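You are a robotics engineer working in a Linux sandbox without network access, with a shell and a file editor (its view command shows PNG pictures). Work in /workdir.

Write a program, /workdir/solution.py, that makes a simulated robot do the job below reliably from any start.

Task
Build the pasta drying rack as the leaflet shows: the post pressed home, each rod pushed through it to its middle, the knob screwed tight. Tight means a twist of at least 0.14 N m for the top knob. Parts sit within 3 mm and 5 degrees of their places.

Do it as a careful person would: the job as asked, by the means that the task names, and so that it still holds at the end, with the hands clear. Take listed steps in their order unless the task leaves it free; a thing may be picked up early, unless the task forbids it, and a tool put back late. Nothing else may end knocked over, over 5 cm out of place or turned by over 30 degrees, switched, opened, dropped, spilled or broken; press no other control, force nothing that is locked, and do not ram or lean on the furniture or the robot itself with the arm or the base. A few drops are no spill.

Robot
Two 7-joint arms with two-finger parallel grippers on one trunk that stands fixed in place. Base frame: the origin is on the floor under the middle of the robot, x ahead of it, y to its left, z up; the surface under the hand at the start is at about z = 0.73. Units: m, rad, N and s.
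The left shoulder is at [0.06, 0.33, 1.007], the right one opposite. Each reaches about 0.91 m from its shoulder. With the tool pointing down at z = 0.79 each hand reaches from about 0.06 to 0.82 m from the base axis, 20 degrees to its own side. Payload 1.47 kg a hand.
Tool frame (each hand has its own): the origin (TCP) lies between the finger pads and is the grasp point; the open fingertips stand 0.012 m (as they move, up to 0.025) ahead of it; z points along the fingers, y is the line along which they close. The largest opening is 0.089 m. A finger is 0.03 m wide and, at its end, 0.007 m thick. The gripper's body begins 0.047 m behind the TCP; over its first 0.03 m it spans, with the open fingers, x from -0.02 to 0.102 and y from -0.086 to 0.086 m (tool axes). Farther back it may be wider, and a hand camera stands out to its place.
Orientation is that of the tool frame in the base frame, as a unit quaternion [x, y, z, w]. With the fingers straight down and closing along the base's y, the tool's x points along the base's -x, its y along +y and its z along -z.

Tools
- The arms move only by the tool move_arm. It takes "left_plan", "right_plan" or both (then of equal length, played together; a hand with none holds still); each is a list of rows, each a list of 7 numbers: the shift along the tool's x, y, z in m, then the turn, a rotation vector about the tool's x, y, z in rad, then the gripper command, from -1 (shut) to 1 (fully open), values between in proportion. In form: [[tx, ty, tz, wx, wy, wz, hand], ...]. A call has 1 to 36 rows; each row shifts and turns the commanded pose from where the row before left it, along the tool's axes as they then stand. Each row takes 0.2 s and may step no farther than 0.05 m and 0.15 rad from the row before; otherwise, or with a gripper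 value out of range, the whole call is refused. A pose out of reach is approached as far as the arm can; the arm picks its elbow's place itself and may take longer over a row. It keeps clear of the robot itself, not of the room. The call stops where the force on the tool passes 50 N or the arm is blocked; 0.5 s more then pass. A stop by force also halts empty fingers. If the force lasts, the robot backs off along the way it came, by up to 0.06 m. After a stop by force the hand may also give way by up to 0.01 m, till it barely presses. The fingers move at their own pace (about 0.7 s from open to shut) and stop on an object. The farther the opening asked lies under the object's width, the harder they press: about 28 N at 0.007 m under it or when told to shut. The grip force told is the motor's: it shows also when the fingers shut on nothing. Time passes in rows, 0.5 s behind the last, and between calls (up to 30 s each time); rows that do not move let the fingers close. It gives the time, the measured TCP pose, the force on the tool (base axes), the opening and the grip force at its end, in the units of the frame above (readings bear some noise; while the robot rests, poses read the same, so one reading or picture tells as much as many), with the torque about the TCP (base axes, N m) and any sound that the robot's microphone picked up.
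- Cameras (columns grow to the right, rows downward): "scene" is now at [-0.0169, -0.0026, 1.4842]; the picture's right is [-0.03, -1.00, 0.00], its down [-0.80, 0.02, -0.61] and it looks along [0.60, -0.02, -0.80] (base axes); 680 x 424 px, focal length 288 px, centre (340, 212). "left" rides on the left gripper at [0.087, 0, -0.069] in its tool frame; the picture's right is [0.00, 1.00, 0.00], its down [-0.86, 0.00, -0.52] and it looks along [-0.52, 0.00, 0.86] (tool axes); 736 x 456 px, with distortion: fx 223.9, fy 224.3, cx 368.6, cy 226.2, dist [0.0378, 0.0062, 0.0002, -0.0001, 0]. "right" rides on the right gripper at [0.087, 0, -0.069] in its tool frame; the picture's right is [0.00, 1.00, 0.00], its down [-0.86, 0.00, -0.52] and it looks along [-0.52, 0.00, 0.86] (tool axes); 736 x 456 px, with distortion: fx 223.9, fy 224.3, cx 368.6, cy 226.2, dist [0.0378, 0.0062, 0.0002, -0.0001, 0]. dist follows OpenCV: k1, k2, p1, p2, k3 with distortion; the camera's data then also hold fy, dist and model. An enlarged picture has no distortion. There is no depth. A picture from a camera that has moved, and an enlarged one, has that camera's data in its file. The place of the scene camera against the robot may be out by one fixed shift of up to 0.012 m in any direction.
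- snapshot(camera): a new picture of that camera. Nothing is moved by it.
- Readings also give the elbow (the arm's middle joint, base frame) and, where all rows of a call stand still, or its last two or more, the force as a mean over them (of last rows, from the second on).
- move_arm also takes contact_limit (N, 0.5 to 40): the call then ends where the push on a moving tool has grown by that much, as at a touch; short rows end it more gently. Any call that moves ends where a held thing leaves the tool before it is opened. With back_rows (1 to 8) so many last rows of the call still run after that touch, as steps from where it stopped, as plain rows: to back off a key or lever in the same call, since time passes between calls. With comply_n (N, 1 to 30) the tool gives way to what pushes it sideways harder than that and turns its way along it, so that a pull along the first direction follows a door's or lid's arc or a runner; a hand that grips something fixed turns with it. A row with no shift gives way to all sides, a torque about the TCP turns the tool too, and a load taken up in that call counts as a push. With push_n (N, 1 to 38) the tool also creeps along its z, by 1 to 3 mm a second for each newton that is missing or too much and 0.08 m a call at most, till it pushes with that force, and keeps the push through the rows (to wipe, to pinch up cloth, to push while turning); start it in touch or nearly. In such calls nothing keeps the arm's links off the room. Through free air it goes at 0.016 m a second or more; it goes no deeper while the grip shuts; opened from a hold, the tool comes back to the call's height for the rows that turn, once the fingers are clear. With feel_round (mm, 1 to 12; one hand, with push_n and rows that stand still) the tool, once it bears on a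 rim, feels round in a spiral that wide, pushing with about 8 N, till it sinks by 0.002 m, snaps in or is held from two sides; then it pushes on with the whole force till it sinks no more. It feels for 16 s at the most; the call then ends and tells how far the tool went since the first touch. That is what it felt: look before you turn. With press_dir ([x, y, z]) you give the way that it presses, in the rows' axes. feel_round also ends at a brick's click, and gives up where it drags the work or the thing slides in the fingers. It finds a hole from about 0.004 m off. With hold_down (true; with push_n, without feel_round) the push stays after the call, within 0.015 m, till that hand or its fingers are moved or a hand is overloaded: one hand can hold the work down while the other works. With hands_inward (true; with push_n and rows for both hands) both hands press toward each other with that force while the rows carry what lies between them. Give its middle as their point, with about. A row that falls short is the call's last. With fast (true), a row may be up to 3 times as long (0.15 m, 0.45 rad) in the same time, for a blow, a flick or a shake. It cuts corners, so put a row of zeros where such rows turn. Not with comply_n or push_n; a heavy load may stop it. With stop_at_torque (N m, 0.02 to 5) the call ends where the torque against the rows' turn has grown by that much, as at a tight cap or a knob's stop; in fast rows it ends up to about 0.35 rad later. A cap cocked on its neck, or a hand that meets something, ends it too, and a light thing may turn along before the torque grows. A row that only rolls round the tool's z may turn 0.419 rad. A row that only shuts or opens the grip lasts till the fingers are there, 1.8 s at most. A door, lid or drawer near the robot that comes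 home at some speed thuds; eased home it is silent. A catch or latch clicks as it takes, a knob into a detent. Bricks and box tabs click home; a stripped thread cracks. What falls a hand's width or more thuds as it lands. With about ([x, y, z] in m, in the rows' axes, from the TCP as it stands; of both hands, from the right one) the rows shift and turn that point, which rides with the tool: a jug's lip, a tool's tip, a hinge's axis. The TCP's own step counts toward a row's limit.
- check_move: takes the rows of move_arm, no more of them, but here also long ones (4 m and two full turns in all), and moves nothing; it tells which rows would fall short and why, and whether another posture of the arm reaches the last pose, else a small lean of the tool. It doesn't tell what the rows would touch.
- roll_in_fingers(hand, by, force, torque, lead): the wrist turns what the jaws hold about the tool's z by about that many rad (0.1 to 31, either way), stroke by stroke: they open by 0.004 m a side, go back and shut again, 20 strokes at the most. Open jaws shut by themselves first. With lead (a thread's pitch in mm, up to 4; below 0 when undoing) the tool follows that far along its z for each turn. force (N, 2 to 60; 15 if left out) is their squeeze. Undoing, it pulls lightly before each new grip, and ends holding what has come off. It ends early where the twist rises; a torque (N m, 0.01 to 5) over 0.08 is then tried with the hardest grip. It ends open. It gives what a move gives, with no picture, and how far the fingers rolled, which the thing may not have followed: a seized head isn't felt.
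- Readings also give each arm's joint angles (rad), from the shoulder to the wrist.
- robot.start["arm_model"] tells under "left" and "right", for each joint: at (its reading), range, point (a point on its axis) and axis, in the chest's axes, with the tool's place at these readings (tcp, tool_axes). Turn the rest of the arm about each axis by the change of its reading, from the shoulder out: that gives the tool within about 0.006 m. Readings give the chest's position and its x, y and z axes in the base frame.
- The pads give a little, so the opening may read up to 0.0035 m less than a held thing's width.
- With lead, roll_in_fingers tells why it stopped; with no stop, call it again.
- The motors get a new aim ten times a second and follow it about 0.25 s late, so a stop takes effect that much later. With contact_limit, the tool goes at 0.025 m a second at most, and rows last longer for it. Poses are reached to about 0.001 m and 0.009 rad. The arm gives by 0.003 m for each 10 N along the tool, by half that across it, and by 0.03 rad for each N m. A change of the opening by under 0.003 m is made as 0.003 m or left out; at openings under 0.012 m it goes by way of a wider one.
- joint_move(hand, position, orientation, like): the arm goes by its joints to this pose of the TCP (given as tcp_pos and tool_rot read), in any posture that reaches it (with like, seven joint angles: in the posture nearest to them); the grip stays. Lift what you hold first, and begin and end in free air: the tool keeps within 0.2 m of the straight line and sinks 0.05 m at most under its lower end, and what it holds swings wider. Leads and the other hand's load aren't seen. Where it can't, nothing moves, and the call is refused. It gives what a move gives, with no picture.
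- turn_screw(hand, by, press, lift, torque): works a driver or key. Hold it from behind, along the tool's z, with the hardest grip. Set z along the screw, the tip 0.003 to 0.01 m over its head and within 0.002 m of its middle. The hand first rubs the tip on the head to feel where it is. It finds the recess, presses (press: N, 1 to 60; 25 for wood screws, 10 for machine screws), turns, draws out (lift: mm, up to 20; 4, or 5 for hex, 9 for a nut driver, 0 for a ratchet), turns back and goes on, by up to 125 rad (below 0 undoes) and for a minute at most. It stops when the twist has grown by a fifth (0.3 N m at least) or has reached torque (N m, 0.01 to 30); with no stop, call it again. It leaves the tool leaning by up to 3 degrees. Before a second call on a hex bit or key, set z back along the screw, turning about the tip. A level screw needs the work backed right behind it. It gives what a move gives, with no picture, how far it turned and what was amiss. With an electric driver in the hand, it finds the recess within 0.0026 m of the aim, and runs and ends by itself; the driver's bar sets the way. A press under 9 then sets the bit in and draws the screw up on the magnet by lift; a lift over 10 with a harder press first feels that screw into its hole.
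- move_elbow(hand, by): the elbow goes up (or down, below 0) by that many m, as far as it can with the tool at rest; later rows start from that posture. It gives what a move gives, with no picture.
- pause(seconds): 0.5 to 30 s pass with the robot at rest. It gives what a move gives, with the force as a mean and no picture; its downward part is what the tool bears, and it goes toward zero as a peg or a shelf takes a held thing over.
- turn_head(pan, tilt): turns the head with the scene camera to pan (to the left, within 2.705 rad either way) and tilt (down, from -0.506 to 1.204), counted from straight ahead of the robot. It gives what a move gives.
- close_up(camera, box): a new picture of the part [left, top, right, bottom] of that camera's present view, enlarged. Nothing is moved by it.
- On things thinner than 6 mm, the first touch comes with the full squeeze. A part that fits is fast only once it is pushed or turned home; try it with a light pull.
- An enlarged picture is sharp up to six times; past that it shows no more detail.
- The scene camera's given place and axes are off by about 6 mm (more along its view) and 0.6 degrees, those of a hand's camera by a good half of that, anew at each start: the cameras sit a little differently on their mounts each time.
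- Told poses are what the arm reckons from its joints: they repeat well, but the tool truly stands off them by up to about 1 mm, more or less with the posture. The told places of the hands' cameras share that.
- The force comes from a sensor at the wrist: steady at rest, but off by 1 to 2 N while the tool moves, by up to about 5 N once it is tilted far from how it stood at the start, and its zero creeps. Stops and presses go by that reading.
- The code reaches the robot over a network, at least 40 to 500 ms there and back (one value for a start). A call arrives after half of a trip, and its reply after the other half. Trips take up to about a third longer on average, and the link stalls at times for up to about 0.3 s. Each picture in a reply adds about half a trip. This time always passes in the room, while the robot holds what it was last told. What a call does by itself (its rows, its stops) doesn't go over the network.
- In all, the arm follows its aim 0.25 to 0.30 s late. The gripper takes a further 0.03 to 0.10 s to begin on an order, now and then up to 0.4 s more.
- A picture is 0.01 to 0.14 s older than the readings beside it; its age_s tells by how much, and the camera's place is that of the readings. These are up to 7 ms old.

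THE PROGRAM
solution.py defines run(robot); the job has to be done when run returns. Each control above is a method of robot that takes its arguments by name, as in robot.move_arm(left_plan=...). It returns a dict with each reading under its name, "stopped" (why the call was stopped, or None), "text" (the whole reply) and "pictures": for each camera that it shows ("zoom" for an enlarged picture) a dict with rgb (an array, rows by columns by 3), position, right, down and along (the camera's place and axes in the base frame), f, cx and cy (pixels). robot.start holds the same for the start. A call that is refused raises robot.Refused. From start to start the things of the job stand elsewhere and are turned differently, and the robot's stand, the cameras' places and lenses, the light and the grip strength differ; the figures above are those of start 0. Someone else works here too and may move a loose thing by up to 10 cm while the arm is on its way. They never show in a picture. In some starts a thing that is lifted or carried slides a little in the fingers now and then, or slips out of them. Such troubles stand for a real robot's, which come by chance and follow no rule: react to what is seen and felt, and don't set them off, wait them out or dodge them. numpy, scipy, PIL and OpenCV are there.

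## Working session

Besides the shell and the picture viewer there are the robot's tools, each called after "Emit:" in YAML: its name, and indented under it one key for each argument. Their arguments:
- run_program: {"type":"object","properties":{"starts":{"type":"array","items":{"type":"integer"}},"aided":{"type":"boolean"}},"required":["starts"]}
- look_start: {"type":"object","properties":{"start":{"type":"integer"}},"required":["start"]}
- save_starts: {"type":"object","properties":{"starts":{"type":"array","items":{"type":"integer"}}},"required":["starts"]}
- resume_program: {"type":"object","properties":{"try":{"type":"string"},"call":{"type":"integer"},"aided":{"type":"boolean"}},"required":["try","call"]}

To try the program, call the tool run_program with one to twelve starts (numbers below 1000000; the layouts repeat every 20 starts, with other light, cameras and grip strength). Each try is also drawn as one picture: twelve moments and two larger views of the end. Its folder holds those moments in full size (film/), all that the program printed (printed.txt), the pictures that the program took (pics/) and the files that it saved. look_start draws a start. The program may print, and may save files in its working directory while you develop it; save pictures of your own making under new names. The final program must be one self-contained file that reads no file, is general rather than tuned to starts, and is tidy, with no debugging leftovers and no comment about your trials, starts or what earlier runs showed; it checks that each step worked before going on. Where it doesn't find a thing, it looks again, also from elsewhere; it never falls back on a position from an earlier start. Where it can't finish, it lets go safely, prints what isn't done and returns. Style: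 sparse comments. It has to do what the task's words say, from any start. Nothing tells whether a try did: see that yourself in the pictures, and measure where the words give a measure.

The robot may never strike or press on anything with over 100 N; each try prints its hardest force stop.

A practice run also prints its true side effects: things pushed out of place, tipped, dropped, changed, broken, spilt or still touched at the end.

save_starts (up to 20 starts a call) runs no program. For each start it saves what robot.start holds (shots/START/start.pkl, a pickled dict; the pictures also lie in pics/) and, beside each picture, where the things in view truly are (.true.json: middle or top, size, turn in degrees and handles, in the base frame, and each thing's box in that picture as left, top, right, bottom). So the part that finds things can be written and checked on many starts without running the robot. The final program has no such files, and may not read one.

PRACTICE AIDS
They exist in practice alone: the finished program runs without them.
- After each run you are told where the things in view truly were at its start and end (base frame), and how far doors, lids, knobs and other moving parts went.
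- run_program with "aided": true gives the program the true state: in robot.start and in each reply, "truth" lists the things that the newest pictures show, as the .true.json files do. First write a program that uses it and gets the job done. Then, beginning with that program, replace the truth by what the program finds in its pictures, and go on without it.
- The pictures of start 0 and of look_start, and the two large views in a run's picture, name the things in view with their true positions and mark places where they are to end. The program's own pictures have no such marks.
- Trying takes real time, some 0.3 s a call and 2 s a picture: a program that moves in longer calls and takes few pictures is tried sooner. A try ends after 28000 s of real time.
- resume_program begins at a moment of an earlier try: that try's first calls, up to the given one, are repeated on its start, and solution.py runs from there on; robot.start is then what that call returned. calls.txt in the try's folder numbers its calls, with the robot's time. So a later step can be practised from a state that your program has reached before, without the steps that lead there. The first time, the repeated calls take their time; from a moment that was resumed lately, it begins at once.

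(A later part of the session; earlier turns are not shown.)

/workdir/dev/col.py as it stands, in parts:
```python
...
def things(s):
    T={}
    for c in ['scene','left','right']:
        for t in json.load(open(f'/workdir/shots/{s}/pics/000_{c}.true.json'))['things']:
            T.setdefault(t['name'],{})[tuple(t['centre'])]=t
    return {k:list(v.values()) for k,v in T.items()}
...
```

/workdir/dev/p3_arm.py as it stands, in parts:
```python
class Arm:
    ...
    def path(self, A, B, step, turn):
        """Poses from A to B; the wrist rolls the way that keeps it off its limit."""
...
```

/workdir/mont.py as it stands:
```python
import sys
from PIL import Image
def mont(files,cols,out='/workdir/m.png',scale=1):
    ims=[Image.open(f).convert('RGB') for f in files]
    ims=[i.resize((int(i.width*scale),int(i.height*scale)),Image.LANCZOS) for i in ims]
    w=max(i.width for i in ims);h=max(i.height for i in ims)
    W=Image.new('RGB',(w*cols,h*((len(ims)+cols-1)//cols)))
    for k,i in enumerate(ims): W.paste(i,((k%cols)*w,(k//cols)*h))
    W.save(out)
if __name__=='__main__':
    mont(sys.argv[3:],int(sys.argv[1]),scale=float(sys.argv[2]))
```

```bash
cd /workdir && cat dev/p2_search.py dev/p3_arm.py dev/dbg0.py dev/draw.py && cat solution.py | tail -120
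```

```text
LOWER, CROSS, POST = Foot(True), Foot(False), Post()
ROD = Turned("pale", [(0.004, -ROD_HALF), (ROD_RADIUS, 0.003 - ROD_HALF), (ROD_RADIUS, ROD_HALF - 0.003), (0.004, ROD_HALF)], 0.004)
KNOB = Turned("dark", [(0.0148, 0), (KNOB_RADIUS, 0.0033), (KNOB_RADIUS, 0.0217), (0.013, KNOB_HEIGHT)], 0.0015)
LYING = np.array([[0, 0, 1], [1, 0, 0], [0, 1, 0.0]])
CELL = 0.003
FLOOR_PLAN = np.stack(np.meshgrid(np.arange(0.12, 0.95, CELL), np.arange(-0.85, 0.85, CELL), indexing="ij"), -1)


def corners(shape, T):
    low, high = shape.box
    return carry(T, np.array(np.meshgrid(*zip(low, high))).reshape(3, -1).T)


def middle(shape, T):
    return carry(T, shape.box.mean(0))


def at_height(z):
    return np.dstack([FLOOR_PLAN, np.full(FLOOR_PLAN.shape[:2], z)])


def overhead(view, name, z):
    """One of the view's maps, laid flat at height z."""
    uv, _ = view.project(at_height(z))
    return sample(view.maps[name], uv.clip(-9, 9999)) * view.shows(uv, 0)


def bars(plan, length, width, gap, count):
    """The best places for a bar in a flat map, as (score, place, angle)."""
    n = int((length / 2 + gap + 0.012) / CELL)
    x, y = np.mgrid[-n:n + 1, -n:n + 1] * CELL
    best, angles = np.zeros(plan.shape), np.zeros(plan.shape)
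    for angle in np.arange(0, 180, 2 if length > width else 180) * DEG:
        u, v = np.abs(x * np.cos(angle) + y * np.sin(angle)), np.abs(y * np.cos(angle) - x * np.sin(angle))
        outside = np.maximum(u - length / 2, v - width / 2) if length > width else np.hypot(u, v) - width / 2
        core, rim = ramp(-outside, -CELL / 2, CELL / 2), (outside > gap) & (outside < gap + 0.009)
        score = cv2.filter2D(plan.astype(np.float32), -1, core / core.sum() - rim / rim.sum(), borderType=cv2.BORDER_CONSTANT)
        angles[score > best] = angle
        best = np.maximum(best, score)
    found = []
    for _ in range(count):
        k = np.unravel_index(np.argmax(best), best.shape)
        found.append((best[k], FLOOR_PLAN[k], angles[k]))
        offset = (FLOOR_PLAN - FLOOR_PLAN[k]) @ rot(EZ * angles[k])[:2, :2]
        best[(np.abs(offset[..., 0]) < length * 0.7 + 0.01) & (np.abs(offset[..., 1]) < width * 0.8 + 0.006)] = 0
    return [item for item in found if item[0] > 0.3]


def guesses(view, shape, table_z, near=None, known=()):
    """Rough poses of parts of this shape that lie on the table in the view, best first."""
    length, width, gap, z, count = {LOWER: (0.24, 0.046, 0.006, 0.018, 3), CROSS: (0.24, 0.046, 0.006, 0.022, 3),
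                                    POST: (0.32, 0.036, 0.006, 0.028, 2), ROD: (0.3, 0.012, 0.004, 0.024, 12),
                                    KNOB: (0.036, 0.036, 0.008, 0.02, 4)}[shape]
    plan = overhead(view, shape.wood, table_z + z)
    if near is not None:
        plan[norm(FLOOR_PLAN - near[:2], axis=2) > 0.16 + length / 2] = 0
    cells = np.nonzero(plan > 0.05)
    plan[tuple(np.array(cells)[:, hidden_by_parts(view, at_height(table_z + z)[cells], known)])] = 0
    poses = []
    for _, (x, y), angle in bars(plan, length, width, gap, count):
        R = rot(EZ * angle) @ (LYING if shape in (POST, ROD) else np.eye(3))
        poses.append(pose(np.array([x, y, table_z + z]) - R @ shape.box.mean(0), R))
    return poses


def hidden_by_parts(view, X, bodies):
    """Which points appear at or next to one of the bodies."""
    mask = np.zeros(view.size[::-1], np.uint8)
    for body in bodies:
        uv, depth = view.project(corners(body.shape, body.T))
        if depth.min() > 0.01:
            cv2.fillConvexPoly(mask, cv2.convexHull(uv.clip(-9999, 9999).astype(np.int32)), 1)
    mask = cv2.dilate(mask, np.ones((5, 5), np.uint8))
    u, v = np.clip(view.project(X)[0], 0, view.size - 1).astype(int).T
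    return mask[v, u] > 0


def hole_darkness(views, T):
    """How much darker than their rims the post's holes look, were it at T."""
    total = []
    for view in views:
        eye = chain(view.frames)[:3, 3]
        for height, angle in HOLES:
            for out in (toward(angle), -toward(angle)):
                spot = carry(T, out * POST_RADIUS + EZ * (height + np.array([0, 0.003, -0.003, 0.0098, -0.0098]))[:, None])
                uv, _ = view.project(spot)
                square = unit(eye - spot[0]) @ T[:3, :3] @ out
                if square > 0.4 and view.shows(uv).all():
                    bright = sample(view.maps["bright"], uv)
                    total.append(square * np.clip(bright[3:].max() - bright[:3].mean(), 0, 0.8))
    return sum(total) / (len(total) + 2)


def fit_lying(views, shape, T, reach=10 * MM):
    """Fits a part that lies loose, from a rough pose. Gives its pose and how well it matches."""
    def attempt(start, span, turn):
        pivot = pose(shape.box.mean(0))
        body = Body(shape, Frame(start @ pivot, 0.012, turn), Frame(inv(pivot)))
        for view in views:
            view.frames[0].T = view.frames[0].prior.copy()
        match = fit([(view, [body]) for view in views], span)[shape]
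        return body.T, match

    if shape is POST:
        T = attempt(T, reach, [0.06, 0.06, 0])[0]
        ends = [T, T @ pose(EZ * (POST_HEIGHT - TENON[2]), rot(EX * PI)), T @ pose(EZ * POST_HEIGHT, rot(EX * PI))]
        options = [E @ pose(EZ * slide, rot(EZ * roll)) for E in ends
                   for slide in (-0.012, -0.006, 0, 0.006, 0.012) for roll in np.arange(0, PI, 12 * DEG)]
        return attempt(max(options, key=lambda option: hole_darkness(views, option)), 5 * MM, [0.03, 0.03, 0.15])
    if shape is ROD:
        return attempt(T, min(reach, 7 * MM), [0.04, 0.04, 0])
    if shape is KNOB:
        pivot = pose(shape.box.mean(0))
        tips = [0 * EZ] + [toward(a) * 0.4 for a in np.arange(6) * PI / 3]
        results = []
        for tip in tips:
            results.append(attempt(T @ pivot @ spin(tip) @ inv(pivot), reach, [0.2, 0.2, 0]))
            if results[-1][1] > 0.8:
                break
        return max(results, key=lambda result: result[1])
    results = [attempt(T, reach, [0.1, 0.05, 0.08])]
    for roll in (0.17, -0.17):
        if results[-1][1] < 0.85:
            results.append(attempt(results[0][0] @ spin(EX * roll), 4 * MM, [0.1, 0.05, 0.08]))
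    return max(results, key=lambda result: result[1])


class Arm:
    """One arm: keeps the commanded pose and turns goals into rows."""

    def __init__(self, robot, side):
        self.robot, self.side = robot, side
        model = robot.start["arm_model"][side]
        self.shoulder = np.add(model["point"][0], robot.start["chest position"])
        self.roll_sign = np.sign(np.dot(model["axis"][6], model["tool_axes"][2]))
        self.read(robot.start)
        self.aim = self.tcp.copy()
        self.width = FULL_OPENING

    def read(self, reply):
        self.reply = reply
        get = lambda name: reply[f"{self.side}_{name}"]
        self.tcp = pose(get("tcp_pos"), Rotation.from_quat(get("tool_rot")).as_matrix())
        self.force = np.array(reply.get(f"{self.side}_mean force", get("contact_force")))
        self.torque = np.array(get("wrist_torque"))
        self.opening = get("opening")
        self.joints = np.array(get("joint angles"))

    def outward(self, p):
        return heading(np.asarray(p) - self.shoulder)

    def row(self, shift=(0, 0, 0), turn=(0, 0, 0)):
        hand = np.clip(2 * self.width / FULL_OPENING - 1, -1, 1)
        return [float(v) for v in (*shift, *turn, hand)]

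    def path(self, A, B, step, turn):
        """Poses from A to B; the wrist rolls the way that keeps it off its limit."""
        swing = between(A[:3, 2], B[:3, 2])
        roll = heading((rot(swing) @ A[:3, :3]).T @ B[:3, 0])
        if abs(roll) > 1.2:
            sweep = wrap(self.outward(B[:3, 3]) - self.outward(self.tcp[:3, 3]))
            done = heading((rot(between(self.tcp[:3, 2], A[:3, 2])) @ self.tcp[:3, :3]).T @ A[:3, 0])
            wrist = self.joints[6] * self.roll_sign + done + sweep
            roll = min(roll + np.array([0, 2 * PI, -2 * PI]), key=lambda r: abs(wrist + r) + 0.1 * abs(r))
        shift = B[:3, 3] - A[:3, 3]
        n = int(max(1, np.ceil(norm(shift) / step), np.ceil(np.hypot(norm(swing), roll) / turn)))
        return [pose(A[:3, 3] + shift * s, rot(swing * s) @ A[:3, :3] @ rot(EZ * roll * s))
                for s in np.arange(1, n + 1) / n]

    def play(self, poses, rest=0, **options):
        """Runs through poses; gives why it stopped, or None."""
        poses = list(poses) + [poses[-1]] * rest
        for first in range(0, len(poses), 36):
            rows = []
            for T in poses[first:first + 36]:
                step = inv(self.aim) @ T
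                rows.append(self.row(step[:3, 3], rotvec(step[:3, :3])))
                self.aim = T
            self.read(self.robot.move_arm(**{f"{self.side}_plan": rows}, **options))
            if self.reply["stopped"]:
                self.aim = self.tcp.copy()
                return self.reply["stopped"]
        return None

    def move(self, *goals, step=0.04, turn=0.14, **options):
        poses, A = [], self.aim
        for B in goals:
            poses += self.path(A, B, step, turn)
            A = B
        return self.play(poses, **options)

    def miss(self, T):
        D = inv(T) @ self.tcp
        return norm(D[:3, 3]), norm(rotvec(D[:3, :3]))

    def go(self, *goals, **options):
        """A move through free air that has to arrive."""
        stopped = self.move(*goals, **options)
        for _ in range(2):
            far, off = self.miss(goals[-1])
            if stopped or (far < 2 * MM and off < 0.015):
                break
            self.aim = self.tcp.copy()
            stopped = self.move(goals[-1], **options)
        far, off = self.miss(goals[-1])
        if far > 5 * MM or off > 0.04:
            self.aim = self.tcp.copy()
            raise Trouble(f"the {self.side} hand fell short by {far:.3f} m ({stopped or 'out of reach'})")

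    def shifted(self, v):
        return pose(v) @ self.aim

    def grip(self, width):
        self.width = width
        self.play([self.aim])
        return self.opening

    def rest(self, seconds=0.5):
        self.read(self.robot.pause(seconds=seconds))
        return self.force



import pickle as _pk, time as _time
from PIL import Image as _Image
np.set_printoptions(precision=4, suppress=True, linewidth=200)
_LOG = None
def log(*a):
    global _LOG
    if _LOG is None: _LOG = open('log.txt', 'w')
    print(*a, file=_LOG); _LOG.flush()
class Spy:
    def __init__(s, r): s.r = r; s.start = r.start; s.Refused = r.Refused; s.n = 0; s.last = r.start; s.npic = 0; s.truth = r.start.get('truth')
    def __getattr__(s, name):
        f = getattr(s.r, name)
        def call(**kw):
            s.n += 1
            try: r = f(**kw)
            except s.r.Refused as e:
                log(f'#{s.n} {name} REFUSED {e}'); raise
            if r.get('truth'): s.truth = r['truth']
            if name in ('snapshot', 'close_up'):
                s.npic += 1
                log(f"#{s.n} pic{s.npic} {kw['camera']}")
            elif name == 'check_move':
                log(f'#{s.n} check', r['text'])
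            else:
                s.last = r
                hs = [h for h in ('left', 'right') if h + '_plan' in kw or kw.get('hand') == h] or ['left', 'right']
                known = ('tcp_pos','tool_rot','contact_force','mean force','wrist_torque','opening','finger_force','joint angles','elbow','chest ','head pan','joints allow')
                extra = [l for l in r['text'].split('\n') if not any(k in l.split(':')[0] for k in known) and not l.startswith('t:')]
                for h in hs:
                    o = {k: v for k, v in kw.items() if not k.endswith('_plan')}
                    log(f"#{s.n} t={r['t']} {name if name != 'move_arm' else ''} {h[0].upper()} n={len(kw.get(h + '_plan', []))} {o or ''} p={r[h + '_tcp_pos']} F={r.get(h + '_mean force', r[h + '_contact_force'])} T={r[h + '_wrist_torque']} op={r[h + '_opening']}/{r[h + '_finger_force']} q={[round(v, 1) for v in r[h + '_joint angles']]} {extra or ''}")
            return r
        return call
def draw(view, bodies, name=None, marks=True):
    im = np.clip(view.rgb, 0, 255).astype(np.uint8).copy()
    for body in bodies:
        e = find_edges(view, body, bodies + view.hands, 0.7 * MM, False)
        if not e: continue
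        r, X, uv, d = residuals(view, body, e)
        ok = (np.abs(r) < np.hypot(1.0, 0.5 * MM * e['scale'])) & (e['weight'] > 0.3)
        for p, o in zip(uv, ok):
            cv2.circle(im, (int(round(p[0] * 8)), int(round(p[1] * 8))), 8, (0, 255, 0) if o else (255, 0, 0), -1, cv2.LINE_AA, 3)
    if name: cv2.imwrite(name, im[..., ::-1], [cv2.IMWRITE_JPEG_QUALITY, 88])
    return im
def sheet(ims, cols=2, scale=1, out='/workdir/m.png'):
    w = max(i.shape[1] for i in ims); h = max(i.shape[0] for i in ims)
    W = np.zeros((h * ((len(ims) + cols - 1) // cols), w * cols, 3), np.uint8)
    for k, i in enumerate(ims): W[(k // cols) * h:, (k % cols) * w:][:i.shape[0], :i.shape[1]] = i
    cv2.imwrite(out, cv2.resize(W, None, fx=scale, fy=scale, interpolation=cv2.INTER_AREA)[..., ::-1])
def six(T): return np.round(np.r_[T[:3, 3] * 1000, rotvec(T[:3, :3]) / DEG], 2)
        """Runs through poses; gives why it stopped, or None."""
        poses = list(poses) + [poses[-1]] * rest
        for first in range(0, len(poses), 36):
            rows = []
            for T in poses[first:first + 36]:
                step = inv(self.aim) @ T
                rows.append(self.row(step[:3, 3], rotvec(step[:3, :3])))
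                self.aim = T
            self.read(self.robot.move_arm(**{f"{self.side}_plan": rows}, **options))
            if self.reply["stopped"]:
                self.aim = self.tcp.copy()
                return self.reply["stopped"]
        return None

    def move(self, *goals, step=0.04, turn=0.14, **options):
        poses, A = [], self.aim
        for B in goals:
            poses += self.path(A, B, step, turn)
            A = B
        return self.play(poses, **options)

    def miss(self, T):
        D = inv(T) @ self.tcp
        return norm(D[:3, 3]), norm(rotvec(D[:3, :3]))

    def go(self, *goals, **options):
        """A move through free air that has to arrive."""
        stopped = self.move(*goals, **options)
        for _ in range(2):
            far, off = self.miss(goals[-1])
            if stopped or (far < 2 * MM and off < 0.015):
                break
            self.aim = self.tcp.copy()
            stopped = self.move(goals[-1], **options)
        far, off = self.miss(goals[-1])
        if far > 5 * MM or off > 0.04:
            self.aim = self.tcp.copy()
            raise Trouble(f"the {self.side} hand fell short by {far:.3f} m ({stopped or 'out of reach'})")

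    def shifted(self, v):
        return pose(v) @ self.aim

    def grip(self, width):
        self.width = width
        self.play([self.aim])
        return self.opening

    def rest(self, seconds=0.5):
        self.read(self.robot.pause(seconds=seconds))
        return self.force



import pickle as _pk, time as _time
from PIL import Image as _Image
np.set_printoptions(precision=4, suppress=True, linewidth=200)
_LOG = None
def log(*a):
    global _LOG
    if _LOG is None: _LOG = open('log.txt', 'w')
    print(*a, file=_LOG); _LOG.flush()
class Spy:
    def __init__(s, r): s.r = r; s.start = r.start; s.Refused = r.Refused; s.n = 0; s.last = r.start; s.npic = 0; s.truth = r.start.get('truth')
    def __getattr__(s, name):
        f = getattr(s.r, name)
        def call(**kw):
            s.n += 1
            try: r = f(**kw)
            except s.r.Refused as e:
                log(f'#{s.n} {name} REFUSED {e}'); raise
            if r.get('truth'): s.truth = r['truth']
            if name in ('snapshot', 'close_up'):
                s.npic += 1
                log(f"#{s.n} pic{s.npic} {kw['camera']}")
            elif name == 'check_move':
                log(f'#{s.n} check', r['text'])
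            else:
                s.last = r
                hs = [h for h in ('left', 'right') if h + '_plan' in kw or kw.get('hand') == h] or ['left', 'right']
                known = ('tcp_pos','tool_rot','contact_force','mean force','wrist_torque','opening','finger_force','joint angles','elbow','chest ','head pan','joints allow')
                extra = [l for l in r['text'].split('\n') if not any(k in l.split(':')[0] for k in known) and not l.startswith('t:')]
                for h in hs:
                    o = {k: v for k, v in kw.items() if not k.endswith('_plan')}
                    log(f"#{s.n} t={r['t']} {name if name != 'move_arm' else ''} {h[0].upper()} n={len(kw.get(h + '_plan', []))} {o or ''} p={r[h + '_tcp_pos']} F={r.get(h + '_mean force', r[h + '_contact_force'])} T={r[h + '_wrist_torque']} op={r[h + '_opening']}/{r[h + '_finger_force']} q={[round(v, 1) for v in r[h + '_joint angles']]} {extra or ''}")
            return r
        return call
def run(robot):
    robot=Spy(robot)
    tr={t['name']:np.array(t['centre']) for t in robot.start['truth']}
    A={h:Arm(robot,h) for h in('left','right')}
    M={h:inv(A[h].tcp)@camera_pose(robot.start['pictures'][h]) for h in A}
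    pics=[]
    def view(h,tag,X,az,lean,d,size):
        R=down(az,lean); dirn=R@np.array([-np.sin(0.26),0,np.cos(0.26)])
        cam=np.array(X)-d*dirn
        T=pose(cam-R@M[h][:3,3],R)
        try: A[h].go(T)
        except Trouble as e: log('trouble',e)
        c=carry(inv(A[h].tcp@M[h]),X);u=368.6+224*c[0]/c[2];v=226+224*c[1]/c[2];w=min(736,max(123,224*size/c[2]));hh=w*456/736
        l=np.clip(u-w/2,0,736-w);t=np.clip(v-hh/2,0,456-hh)
        p=robot.close_up(camera=h,box=[float(l),float(t),float(l+w),float(t+hh)])['pictures']['zoom']
        p=dict(p);p['cam']=h;p['tag']=tag;pics.append(p)
    F=tr['lower rack foot'];P=tr['drilled post']
    for az,lean in[(2.4,0),(1.57,0),(1.57,-0.5),(0.8,0.3),(0,0),(0,-0.5),(-0.8,0),(-1.57,0.3)]:
        view('right','foot',F,az,lean,0.2,0.3 if abs(np.sin(az))<0.3 else 0.4)
    for dx in(-0.12,0.0,0.1):
        for az,lean in[(-1.57,0.5),(-1.57,-0.3),(1.57,0.6)] if dx!=0 else [(1.57,0.6),(1.57,-0.3),(-1.57,0.6)]:
            if dx==0.1 and az>0 and lean>0: A['right'].go(pose(P+[0,0,0.15],down(0)))
            view('right','post',P+[dx,0,0],az,lean,0.19,0.2)
        if dx==-0.12: pass
    view('right','post',P+[0.15,0,0],0,0.25,0.15,0.12)
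    view('right','cross',tr['notched cross foot'],1.57,0.5,0.2,0.32)
    view('right','cross',tr['notched cross foot'],-1.57,0.5,0.2,0.32)
    view('right','knob',tr['top knob'],0,0.5,0.16,0.1)
    view('right','knob',tr['top knob'],-1.5,0.5,0.16,0.1)
    A['right'].go(pose([0.45,-0.4,1.0],down(0)))
    for az,lean in[(-2.4,0),(-1.57,0),(-1.57,-0.5),(-0.8,0.3),(0,0),(0,-0.5),(0.8,0),(1.57,0.3)]:
        view('left','foot',F,az,lean,0.2,0.3 if abs(np.sin(az))<0.3 else 0.4)
    A['left'].go(pose([0.45,0.4,1.0],down(0)))
    _pk.dump((pics,M),open('views.pkl','wb'))
```

View /workdir/start0/pics/000_scene.png

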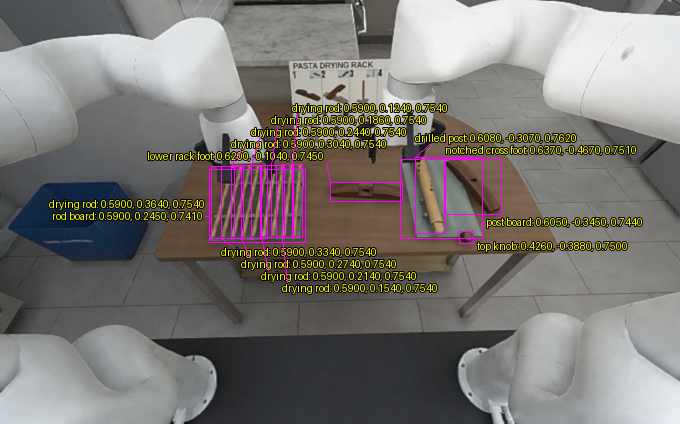

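```bash
cd /workdir && cat dev/kin.py dev/col.py dev/t3.py; ls shots/0 shots/0/pics; python3 -c "
import json
for t in json.load(open([__import__('glob').glob('shots/0/pics/*scene*.true.json')][0][0])): print(t)
" | cut -c1-330
```

```text
import numpy as np,pickle
from scipy.spatial.transform import Rotation as Rot
from scipy.optimize import least_squares
def rv(w): return Rot.from_rotvec(np.asarray(w,float)).as_matrix()
def logr(R): return Rot.from_matrix(R).as_rotvec()
def rz(a): return rv([0,0,a])
DOWN=np.diag([-1.,1,-1])
S=pickle.load(open('/workdir/shots/0/start.pkl','rb'))
def rod(a,t):
    K=np.array([[0,-a[2],a[1]],[a[2],0,-a[0]],[-a[1],a[0],0]])
    return np.eye(3)+np.sin(t)*K+(1-np.cos(t))*K@K
def fk(h,q):
    m=S['arm_model'][h];R=np.eye(3);t=np.array([0,0,1.007]);P=[];A=[]
    for i in range(7):
        p=np.array(m['point'][i]);a=np.array(m['axis'][i]);a=a/np.linalg.norm(a)
        P.append(R@p+t);A.append(R@a)
        Q=rod(a,q[i]-m['at'][i]);t=t+R@(p-Q@p);R=R@Q
    return R@np.array(m['tcp'])+t,R@np.array(m['tool_axes']).T,np.array(P),np.array(A)
RNG=np.array(S['arm_model']['left']['range'])
def ik(h,p,R,q,it=40):
    q=np.array(q,float)
    for k in range(it):
        t,Q,P,A=fk(h,q)
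        e=np.r_[p-t,0.3*logr(R@Q.T)]
        if np.linalg.norm(e)<1e-4: break
        J=np.vstack([np.cross(A,t-P).T,0.3*A.T])
        d=J.T@np.linalg.solve(J@J.T+1e-4*np.eye(6),e)
        q+=d*min(1,0.5/np.abs(d).max())
    else: return None
    q=(q-RNG.mean(1)+np.pi)%(2*np.pi)-np.pi+RNG.mean(1)
    return q
def margin(q): return np.minimum(q-RNG[:,0],RNG[:,1]-q).min()
def sols(h,p,R,n=60,seed=0):
    rs=np.random.RandomState(seed);out=[]
    for i in range(n):
        q=ik(h,np.array(p),R,rs.uniform(RNG[:,0],RNG[:,1]))
        if q is not None and margin(q)>0: out.append(q)
    return out
def tool(az,tilt):
    # az: azimuth of the camera side; tilt>0: fingers point away from the camera side
    return rz(az-np.pi)@rv([0,-tilt,0])@DOWN
if __name__=='__main__':
    np.set_printoptions(precision=2,suppress=True,linewidth=200)
    def show(h,p,R,k=5):
        s=[q for q in sols(h,p,R,120) if abs(q[4])<2.2 and fk(h,q)[2][3][2]>0.95]
        print(h,p,len(s))
        s.sort(key=lambda q:-margin(q))
        for q in s[:1]+s[len(s)//3:][:1]+s[2*len(s)//3:][:1]: print('   ',q,'m %.2f'%margin(q),'elbow',fk(h,q)[2][3],'wrist',fk(h,q)[2][4])
    print(tool(np.pi,0.4))
    for p in [(0.335,0.464,0.765),(0.335,0.33,0.765),(0.335,0.224,0.765),(0.385,0.074,0.765),(0.535,0.024,0.765),(0.535,0.364,0.765)]:
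        show('left',p,tool(np.pi,0.4))
import sys; sys.path.insert(0,'/workdir/dev')
from lib0 import *
import json,cv2
np.set_printoptions(precision=2,suppress=True,linewidth=200)
def things(s):
    T={}
    for c in ['scene','left','right']:
        for t in json.load(open(f'/workdir/shots/{s}/pics/000_{c}.true.json'))['things']:
            T.setdefault(t['name'],{})[tuple(t['centre'])]=t
    return {k:list(v.values()) for k,v in T.items()}
def feat(rgb):
    L=np.log(rgb.astype(np.float32)+4)
    return np.stack([L.mean(-1),L[...,0]-L[...,1],L[...,1]-L[...,2]],-1)
if __name__=='__main__':
  for s in range(0,20,2):
    st=pickle.load(open(f'/workdir/shots/{s}/start.pkl','rb'));T=things(s)
    for c in ['scene','left','right']:
        pic=st['pictures'][c];F=feat(cv2.GaussianBlur(pic['rgb'],(0,0),0.7))
        def samp(X):
            uv=np.round(proj(pic,np.array(X))).astype(int);ok=(uv[:,0]>=0)&(uv[:,0]<F.shape[1])&(uv[:,1]>=0)&(uv[:,1]<F.shape[0])
            return np.median(F[uv[ok,1],uv[ok,0]],0) if ok.sum() else np.full(3,np.nan)
        f=T['lower rack foot'][0];fc=np.array(f['centre']);a=np.radians(f['yaw']);d=np.array([np.cos(a),np.sin(a),0])
        tab=samp([[fc[0]+x,fc[1]+y,0.73] for x in(-0.13,-0.1,-0.07) for y in(-0.08,-0.04,0.04,0.08)])
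        ft=samp([fc+d*t+[0,0,0.012] for t in(-0.1,-0.08,-0.06,-0.04,0.04,0.06,0.08,0.1)])
        pc=np.array(T['drilled post'][0]['centre']);po=samp([pc+[t,0,0] for t in np.arange(-0.12,0.03,0.02)])
        bo=samp([pc+[t,0.045,-0.024] for t in np.arange(-0.16,0.1,0.02)])
        print(s,c,'table',tab,'foot',ft-tab,'post',po-tab,'board',bo-tab)
import pickle,time,json
for f in ['p1_base','p1_geo','p2_vision','p2_shapes','p2_search','draw']: exec(open(f'/workdir/dev/{f}.py').read())
np.set_printoptions(precision=3,suppress=True,linewidth=200)
import sys; sys.path.insert(0,'/workdir/dev')
from col import things
def undist(p):
    p=dict(p)
    if 'dist' in p:
        K=np.array([[p['f'],0,p['cx']],[0,p['fy'],p['cy']],[0,0,1]]);K2=K.copy();K2[1,1]=p['f']
        p['rgb']=cv2.undistort(p['rgb'],K,p['dist'],None,K2)
    return p
for s in range(20):
    st=pickle.load(open(f'/workdir/shots/{s}/start.pkl','rb'));T=things(s);out=''
    for c in['scene','right']:
        p=undist(st['pictures'][c]);v=View(p,[Frame(camera_pose(p),0.005,0.01)],table_colour(p['rgb']))
        out+=' | '+c
        for sh,n in[(LOWER,'lower rack foot'),(CROSS,'notched cross foot'),(POST,'drilled post'),(KNOB,'top knob')]:
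            t=time.time();g=guesses(v,sh,0.73);d=[norm(middle(sh,G)[:2]-T[n][0]['centre'][:2]) for G in g]
            out+=' %d/%d:%3.0f'%(np.argmin(d),len(d),min(d)*1000) if d else ' ------'
    p=undist(st['pictures']['left']);v=View(p,[Frame(camera_pose(p),0.005,0.01)],table_colour(p['rgb']))
    g=guesses(v,ROD,0.73)
    print(s,out,len(g),[int(1000*min(norm(G[:2,3]-t['centre'][:2]) for t in T['drying rod'])) for G in g])
shots/0:
pics
start.pkl

shots/0/pics:
000_left.json
000_left.png
000_left.true.json
000_right.json
000_right.png
000_right.true.json
000_scene.json
000_scene.png
000_scene.true.json
time_s
things
```

```bash
cd /workdir && python3 -c "
import json
for t in json.load(open('shots/0/pics/000_scene.true.json'))['things']: print(t)
" | cut -c1-330; ls runs/00*/pics | head -80
```

```text
{'name': 'lower rack foot', 'centre': [0.62, -0.104, 0.745], 'size': [0.24, 0.046, 0.03], 'yaw': -96.0, 'tilt': 0, 'foot_top_z': [0.73, 0.76], 'box': [330, 182, 402, 201]}
{'name': 'notched cross foot', 'centre': [0.637, -0.467, 0.751], 'size': [0.046, 0.24, 0.03], 'yaw': 111.0, 'tilt': 5, 'foot_top_z': [0.73, 0.772], 'box': [445, 158, 501, 214]}
{'name': 'drying rod', 'centre': [0.59, 0.364, 0.754], 'size': [0.3, 0.012, 0.012], 'yaw': 0.0, 'tilt': 11, 'foot_top_z': [0.747, 0.761], 'box': [211, 166, 234, 238]}
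{'name': 'drying rod', 'centre': [0.59, 0.334, 0.754], 'size': [0.3, 0.012, 0.012], 'yaw': 0.0, 'tilt': 11, 'foot_top_z': [0.747, 0.761], 'box': [221, 166, 243, 238]}
{'name': 'drying rod', 'centre': [0.59, 0.304, 0.754], 'size': [0.3, 0.012, 0.012], 'yaw': 0.0, 'tilt': 11, 'foot_top_z': [0.747, 0.761], 'box': [231, 165, 251, 238]}
{'name': 'drying rod', 'centre': [0.59, 0.274, 0.754], 'size': [0.3, 0.012, 0.012], 'yaw': 0.0, 'tilt': 11, 'foot_top_z': [0.747, 0.761], 'box': [241, 165, 260, 238]}
{'name': 'drying rod', 'centre': [0.59, 0.244, 0.754], 'size': [0.3, 0.012, 0.012], 'yaw': 0.0, 'tilt': 11, 'foot_top_z': [0.747, 0.761], 'box': [251, 165, 267, 238]}
{'name': 'drying rod', 'centre': [0.59, 0.214, 0.754], 'size': [0.3, 0.012, 0.012], 'yaw': 0.0, 'tilt': 11, 'foot_top_z': [0.747, 0.761], 'box': [261, 165, 276, 237]}
{'name': 'drying rod', 'centre': [0.59, 0.186, 0.754], 'size': [0.3, 0.012, 0.012], 'yaw': 0.0, 'tilt': 11, 'foot_top_z': [0.747, 0.761], 'box': [271, 165, 284, 237]}
{'name': 'drying rod', 'centre': [0.59, 0.154, 0.754], 'size': [0.3, 0.012, 0.012], 'yaw': 0.0, 'tilt': 11, 'foot_top_z': [0.747, 0.761], 'box': [282, 164, 293, 237]}
{'name': 'drying rod', 'centre': [0.59, 0.124, 0.754], 'size': [0.3, 0.012, 0.012], 'yaw': 0.0, 'tilt': 11, 'foot_top_z': [0.747, 0.761], 'box': [292, 164, 302, 237]}
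{'name': 'drilled post', 'centre': [0.608, -0.307, 0.762], 'size': [0.036, 0.036, 0.34], 'yaw': -90.0, 'tilt': 90, 'foot_top_z': [0.741, 0.782], 'box': [415, 157, 444, 233]}
{'name': 'top knob', 'centre': [0.426, -0.388, 0.75], 'size': [0.033, 0.033, 0.03], 'yaw': 50.0, 'tilt': 25, 'foot_top_z': [0.727, 0.774], 'box': [459, 231, 473, 243]}
{'name': 'rod board', 'centre': [0.59, 0.245, 0.741], 'size': [0.274, 0.3, 0.022], 'yaw': -90.0, 'tilt': 0, 'foot_top_z': [0.73, 0.752], 'box': [209, 169, 305, 242]}
{'name': 'post board', 'centre': [0.605, -0.345, 0.744], 'size': [0.2, 0.34, 0.028], 'yaw': -90.0, 'tilt': 0, 'foot_top_z': [0.73, 0.758], 'box': [400, 159, 482, 238]}
runs/002_start7/pics:
000_left.json
000_left.png
000_right.json
000_right.png
000_scene.json
000_scene.png
001_zoom.json
001_zoom.png
002_zoom.json
002_zoom.png
003_zoom.json
003_zoom.png
004_zoom.json
004_zoom.png
005_zoom.json
005_zoom.png
006_zoom.json
006_zoom.png
007_zoom.json
007_zoom.png
008_zoom.json
008_zoom.png

runs/003_start7/pics:
000_left.json
000_left.png
000_right.json
000_right.png
000_scene.json
000_scene.png
002_right.json
002_right.png
003_zoom.json
003_zoom.png
005_right.json
005_right.png
006_zoom.json
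006_zoom.png
009_right.json
009_right.png
010_zoom.json
010_zoom.png
012_right.json
012_right.png
013_zoom.json
013_zoom.png
017_right.json
017_right.png
018_zoom.json
018_zoom.png
021_right.json
021_right.png
022_zoom.json
022_zoom.png
024_right.json
024_right.png
025_zoom.json
025_zoom.png
028_left.json
028_left.png
029_zoom.json
029_zoom.png
030_zoom.json
030_zoom.png
031_scene.json
031_scene.png

runs/004_start7/pics:
000_left.json
000_left.png
000_right.json
000_right.png
000_scene.json
000_scene.png
006_left.json
006_left.png
007_left.json
007_left.png
```

```bash
cd /workdir && python3 mont.py 4 0.5 runs/002_start7/pics/00[1-8]_zoom.png
```

```text
(no output)
```

View /workdir/m.png

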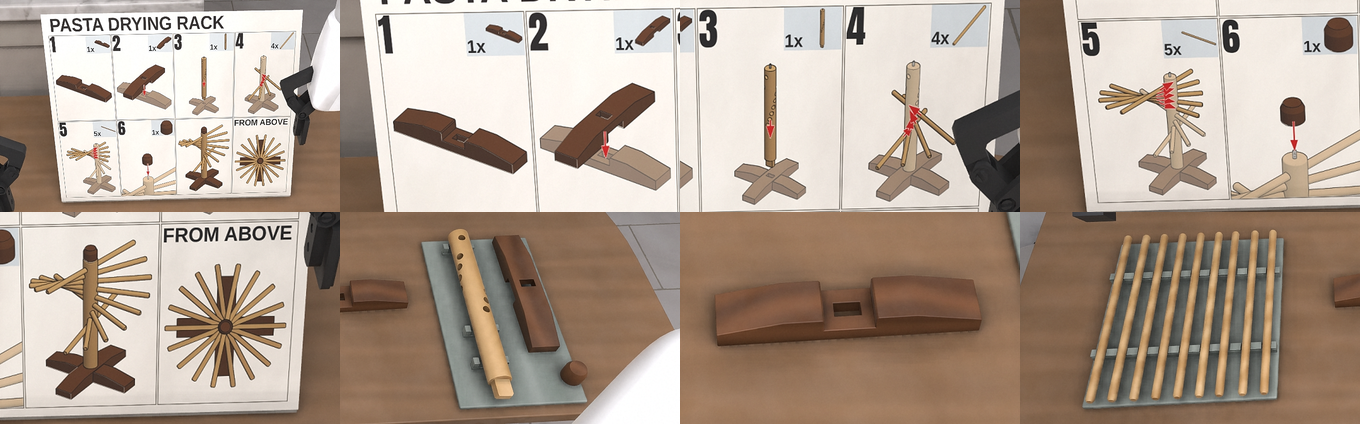

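```bash
cd /workdir && cat dev/g1.py && python3 - <<'E'
import sys,json,glob; sys.path.insert(0,'dev')
from col import *
for f in ['runs/003_start7/pics/002_right.json','runs/003_start7/pics/003_zoom.json','runs/003_start7/pics/006_zoom.json','runs/002_start7/pics/000_scene.json','runs/002_start7/pics/002_zoom.json']:
    print(json.load(open(f)))
for s in range(20):
    T=things(s); f=np.array(T['lower rack foot'][0]['centre']); k=np.array(T['top knob'][0]['centre']); p=np.array(T['drilled post'][0]['centre']); c=np.array(T['notched cross foot'][0]['centre'])
    ry=min(t['centre'][1] for t in T['drying rod']); rx=T['drying rod'][0]['centre'][0]
    g=np.array([min(f[0],rx),ry-0.193])
    R=np.array([0.06,-0.33])
    print(s,'foot',f[:2],'gap',g,'knob',k[:2],'d %.2f'%np.linalg.norm(k[:2]-g),'post %.2f cross %.2f'%(np.linalg.norm(p[:2]-R),np.linalg.norm(c[:2]-R)),T['notched cross foot'][0]['yaw'],T['notched cross foot'][0]['tilt'])
E
```

```text
import pickle,time
for f in ['p1_base','p1_geo','p2_vision','p2_shapes','draw']: exec(open(f'/workdir/dev/{f}.py').read())
np.set_printoptions(precision=2,suppress=True,linewidth=200)
pics,M=pickle.load(open('/workdir/runs/005_start7/views.pkl','rb'))
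st=pickle.load(open('/workdir/shots/7/start.pkl','rb'))
tab={c:table_colour(st['pictures'][c]['rgb']) for c in st['pictures']}
mount={h:Frame(M[h],0.005,0.008) for h in M}
V=[View(p,[Frame(camera_pose(p)@inv(M[p['cam']]),0.0005,0.001),mount[p['cam']]],tab[p['cam']]) for p in pics]
foot=Body(Foot(True),Frame(pose([0.52,-0.096,0.73],rot(EZ*-89*DEG)),0.01,[0.002,0.002,0.05]))
sc=[(v,[foot]) for v,p in zip(V,pics) if p['tag']=='foot']
t=time.time();print(fit(sc,0.01),time.time()-t)
if __name__=='__main__':
    print(tab,six(foot.T))
    for h in M: print(h,six(inv(M[h])@mount[h].T))
    for v,b in sc: print(six(inv(v.frames[0].prior)@v.frames[0].T))
    sheet([draw(*sc[i]) for i in(0,4,5,10)])
{'position': [0.2615, -0.3274, 0.9207], 'right': [0.0005, 1.0, 0.0018], 'down': [0.8542, -0.0014, 0.52], 'along': [0.52, 0.0013, -0.8542], 'f': 223.9, 'cx': 368.6, 'cy': 226.2, 'fy': 224.3, 'dist': [0.0378, 0.0062, 0.0002, -0.0001, 0], 'model': 'radial', 'age_s': 0.023}
{'position': [0.262, -0.3274, 0.921], 'right': [0.0006, 1.0, 0.0013], 'down': [0.8548, -0.0012, 0.5189], 'along': [0.5189, 0.0008, -0.8549], 'f': 676.8, 'cx': 371.3, 'cy': 347.3, 'age_s': 0.044}
{'position': [0.3828, -0.327, 0.9201], 'right': [0.0008, 1.0, 0.0002], 'down': [0.8571, -0.0008, 0.5151], 'along': [0.5151, -0.0002, -0.8571], 'f': 676.8, 'cx': 372.2, 'cy': 347.3, 'age_s': 0.023}
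{'position': [-0.0215, -0.0046, 1.4791], 'right': [-0.0573, -0.9984, 0.0], 'down': [-0.8307, 0.0477, -0.5547], 'along': [0.5538, -0.0318, -0.832], 'f': 323.6, 'cx': 340.0, 'cy': 212.0, 'age_s': 0.034}
{'position': [-0.0215, -0.0046, 1.4791], 'right': [-0.0571, -0.9984, 0.0], 'down': [-0.8307, 0.0475, -0.5548], 'along': [0.5538, -0.0317, -0.832], 'f': 2744.0, 'cx': 721.6, 'cy': 1416.2, 'age_s': 0.035}
0 foot [ 0.62 -0.1 ] gap [ 0.59 -0.07] knob [ 0.43 -0.39] d 0.36 post 0.55 cross 0.59 111.0 5
1 foot [0.48 0.03] gap [0.44 0.03] knob [ 0.29 -0.15] d 0.23 post 0.42 cross 0.45 -54.0 4
2 foot [ 0.66 -0.12] gap [ 0.64 -0.12] knob [ 0.49 -0.47] d 0.38 post 0.60 cross 0.59 -7.0 3
3 foot [ 0.51 -0.07] gap [ 0.49 -0.07] knob [ 0.4  -0.42] d 0.37 post 0.45 cross 0.45 -166.0 3
4 foot [ 0.62 -0.14] gap [ 0.59 -0.17] knob [ 0.43 -0.58] d 0.44 post 0.55 cross 0.68 82.0 10
5 foot [ 0.62 -0.13] gap [ 0.59 -0.12] knob [ 0.53 -0.42] d 0.31 post 0.53 cross 0.63 76.0 5
6 foot [0.57 0.06] gap [0.54 0.03] knob [ 0.58 -0.27] d 0.30 post 0.51 cross 0.41 -90.0 12
7 foot [ 0.52 -0.1 ] gap [ 0.49 -0.07] knob [ 0.35 -0.45] d 0.41 post 0.42 cross 0.46 -90.0 0
8 foot [ 0.64 -0.11] gap [ 0.59 -0.07] knob [ 0.45 -0.26] d 0.23 post 0.54 cross 0.46 3.0 3
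9 foot [ 0.52 -0.1 ] gap [ 0.49 -0.12] knob [ 0.34 -0.51] d 0.42 post 0.45 cross 0.52 -79.0 7
10 foot [ 0.62 -0.06] gap [ 0.59 -0.07] knob [ 0.66 -0.48] d 0.42 post 0.55 cross 0.59 -90.0 0
11 foot [ 0.57 -0.08] gap [ 0.54 -0.07] knob [ 0.38 -0.4 ] d 0.37 post 0.50 cross 0.50 159.0 3
12 foot [ 0.64 -0.06] gap [ 0.59 -0.07] knob [ 0.47 -0.38] d 0.33 post 0.54 cross 0.63 70.0 0
13 foot [ 0.69 -0.04] gap [ 0.64 -0.07] knob [ 0.49 -0.44] d 0.40 post 0.59 cross 0.66 -73.0 6
14 foot [ 0.57 -0.05] gap [ 0.54 -0.07] knob [ 0.48 -0.48] d 0.41 post 0.50 cross 0.61 104.0 12
15 foot [ 0.57 -0.06] gap [ 0.54 -0.07] knob [ 0.48 -0.25] d 0.19 post 0.50 cross 0.53 -133.0 3
16 foot [ 0.67 -0.17] gap [ 0.64 -0.17] knob [ 0.49 -0.35] d 0.24 post 0.60 cross 0.55 107.0 0
17 foot [ 0.56 -0.04] gap [ 0.54 -0.07] knob [ 0.49 -0.48] d 0.42 post 0.50 cross 0.54 -90.0 0
18 foot [ 0.57 -0.08] gap [ 0.54 -0.12] knob [ 0.43 -0.42] d 0.32 post 0.50 cross 0.47 86.0 0
19 foot [ 0.62 -0.03] gap [ 0.59 -0.02] knob [ 0.43 -0.39] d 0.41 post 0.55 cross 0.59 -130.0 4
```

```bash
cd /workdir && ls runs/004_start7/pics | grep png | tr '\n' ' '; python3 mont.py 3 0.6 $(ls runs/004_start7/pics/*_left.png | head -6)
```

```text
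000_left.png 000_right.png 000_scene.png 006_left.png 007_left.png 
```

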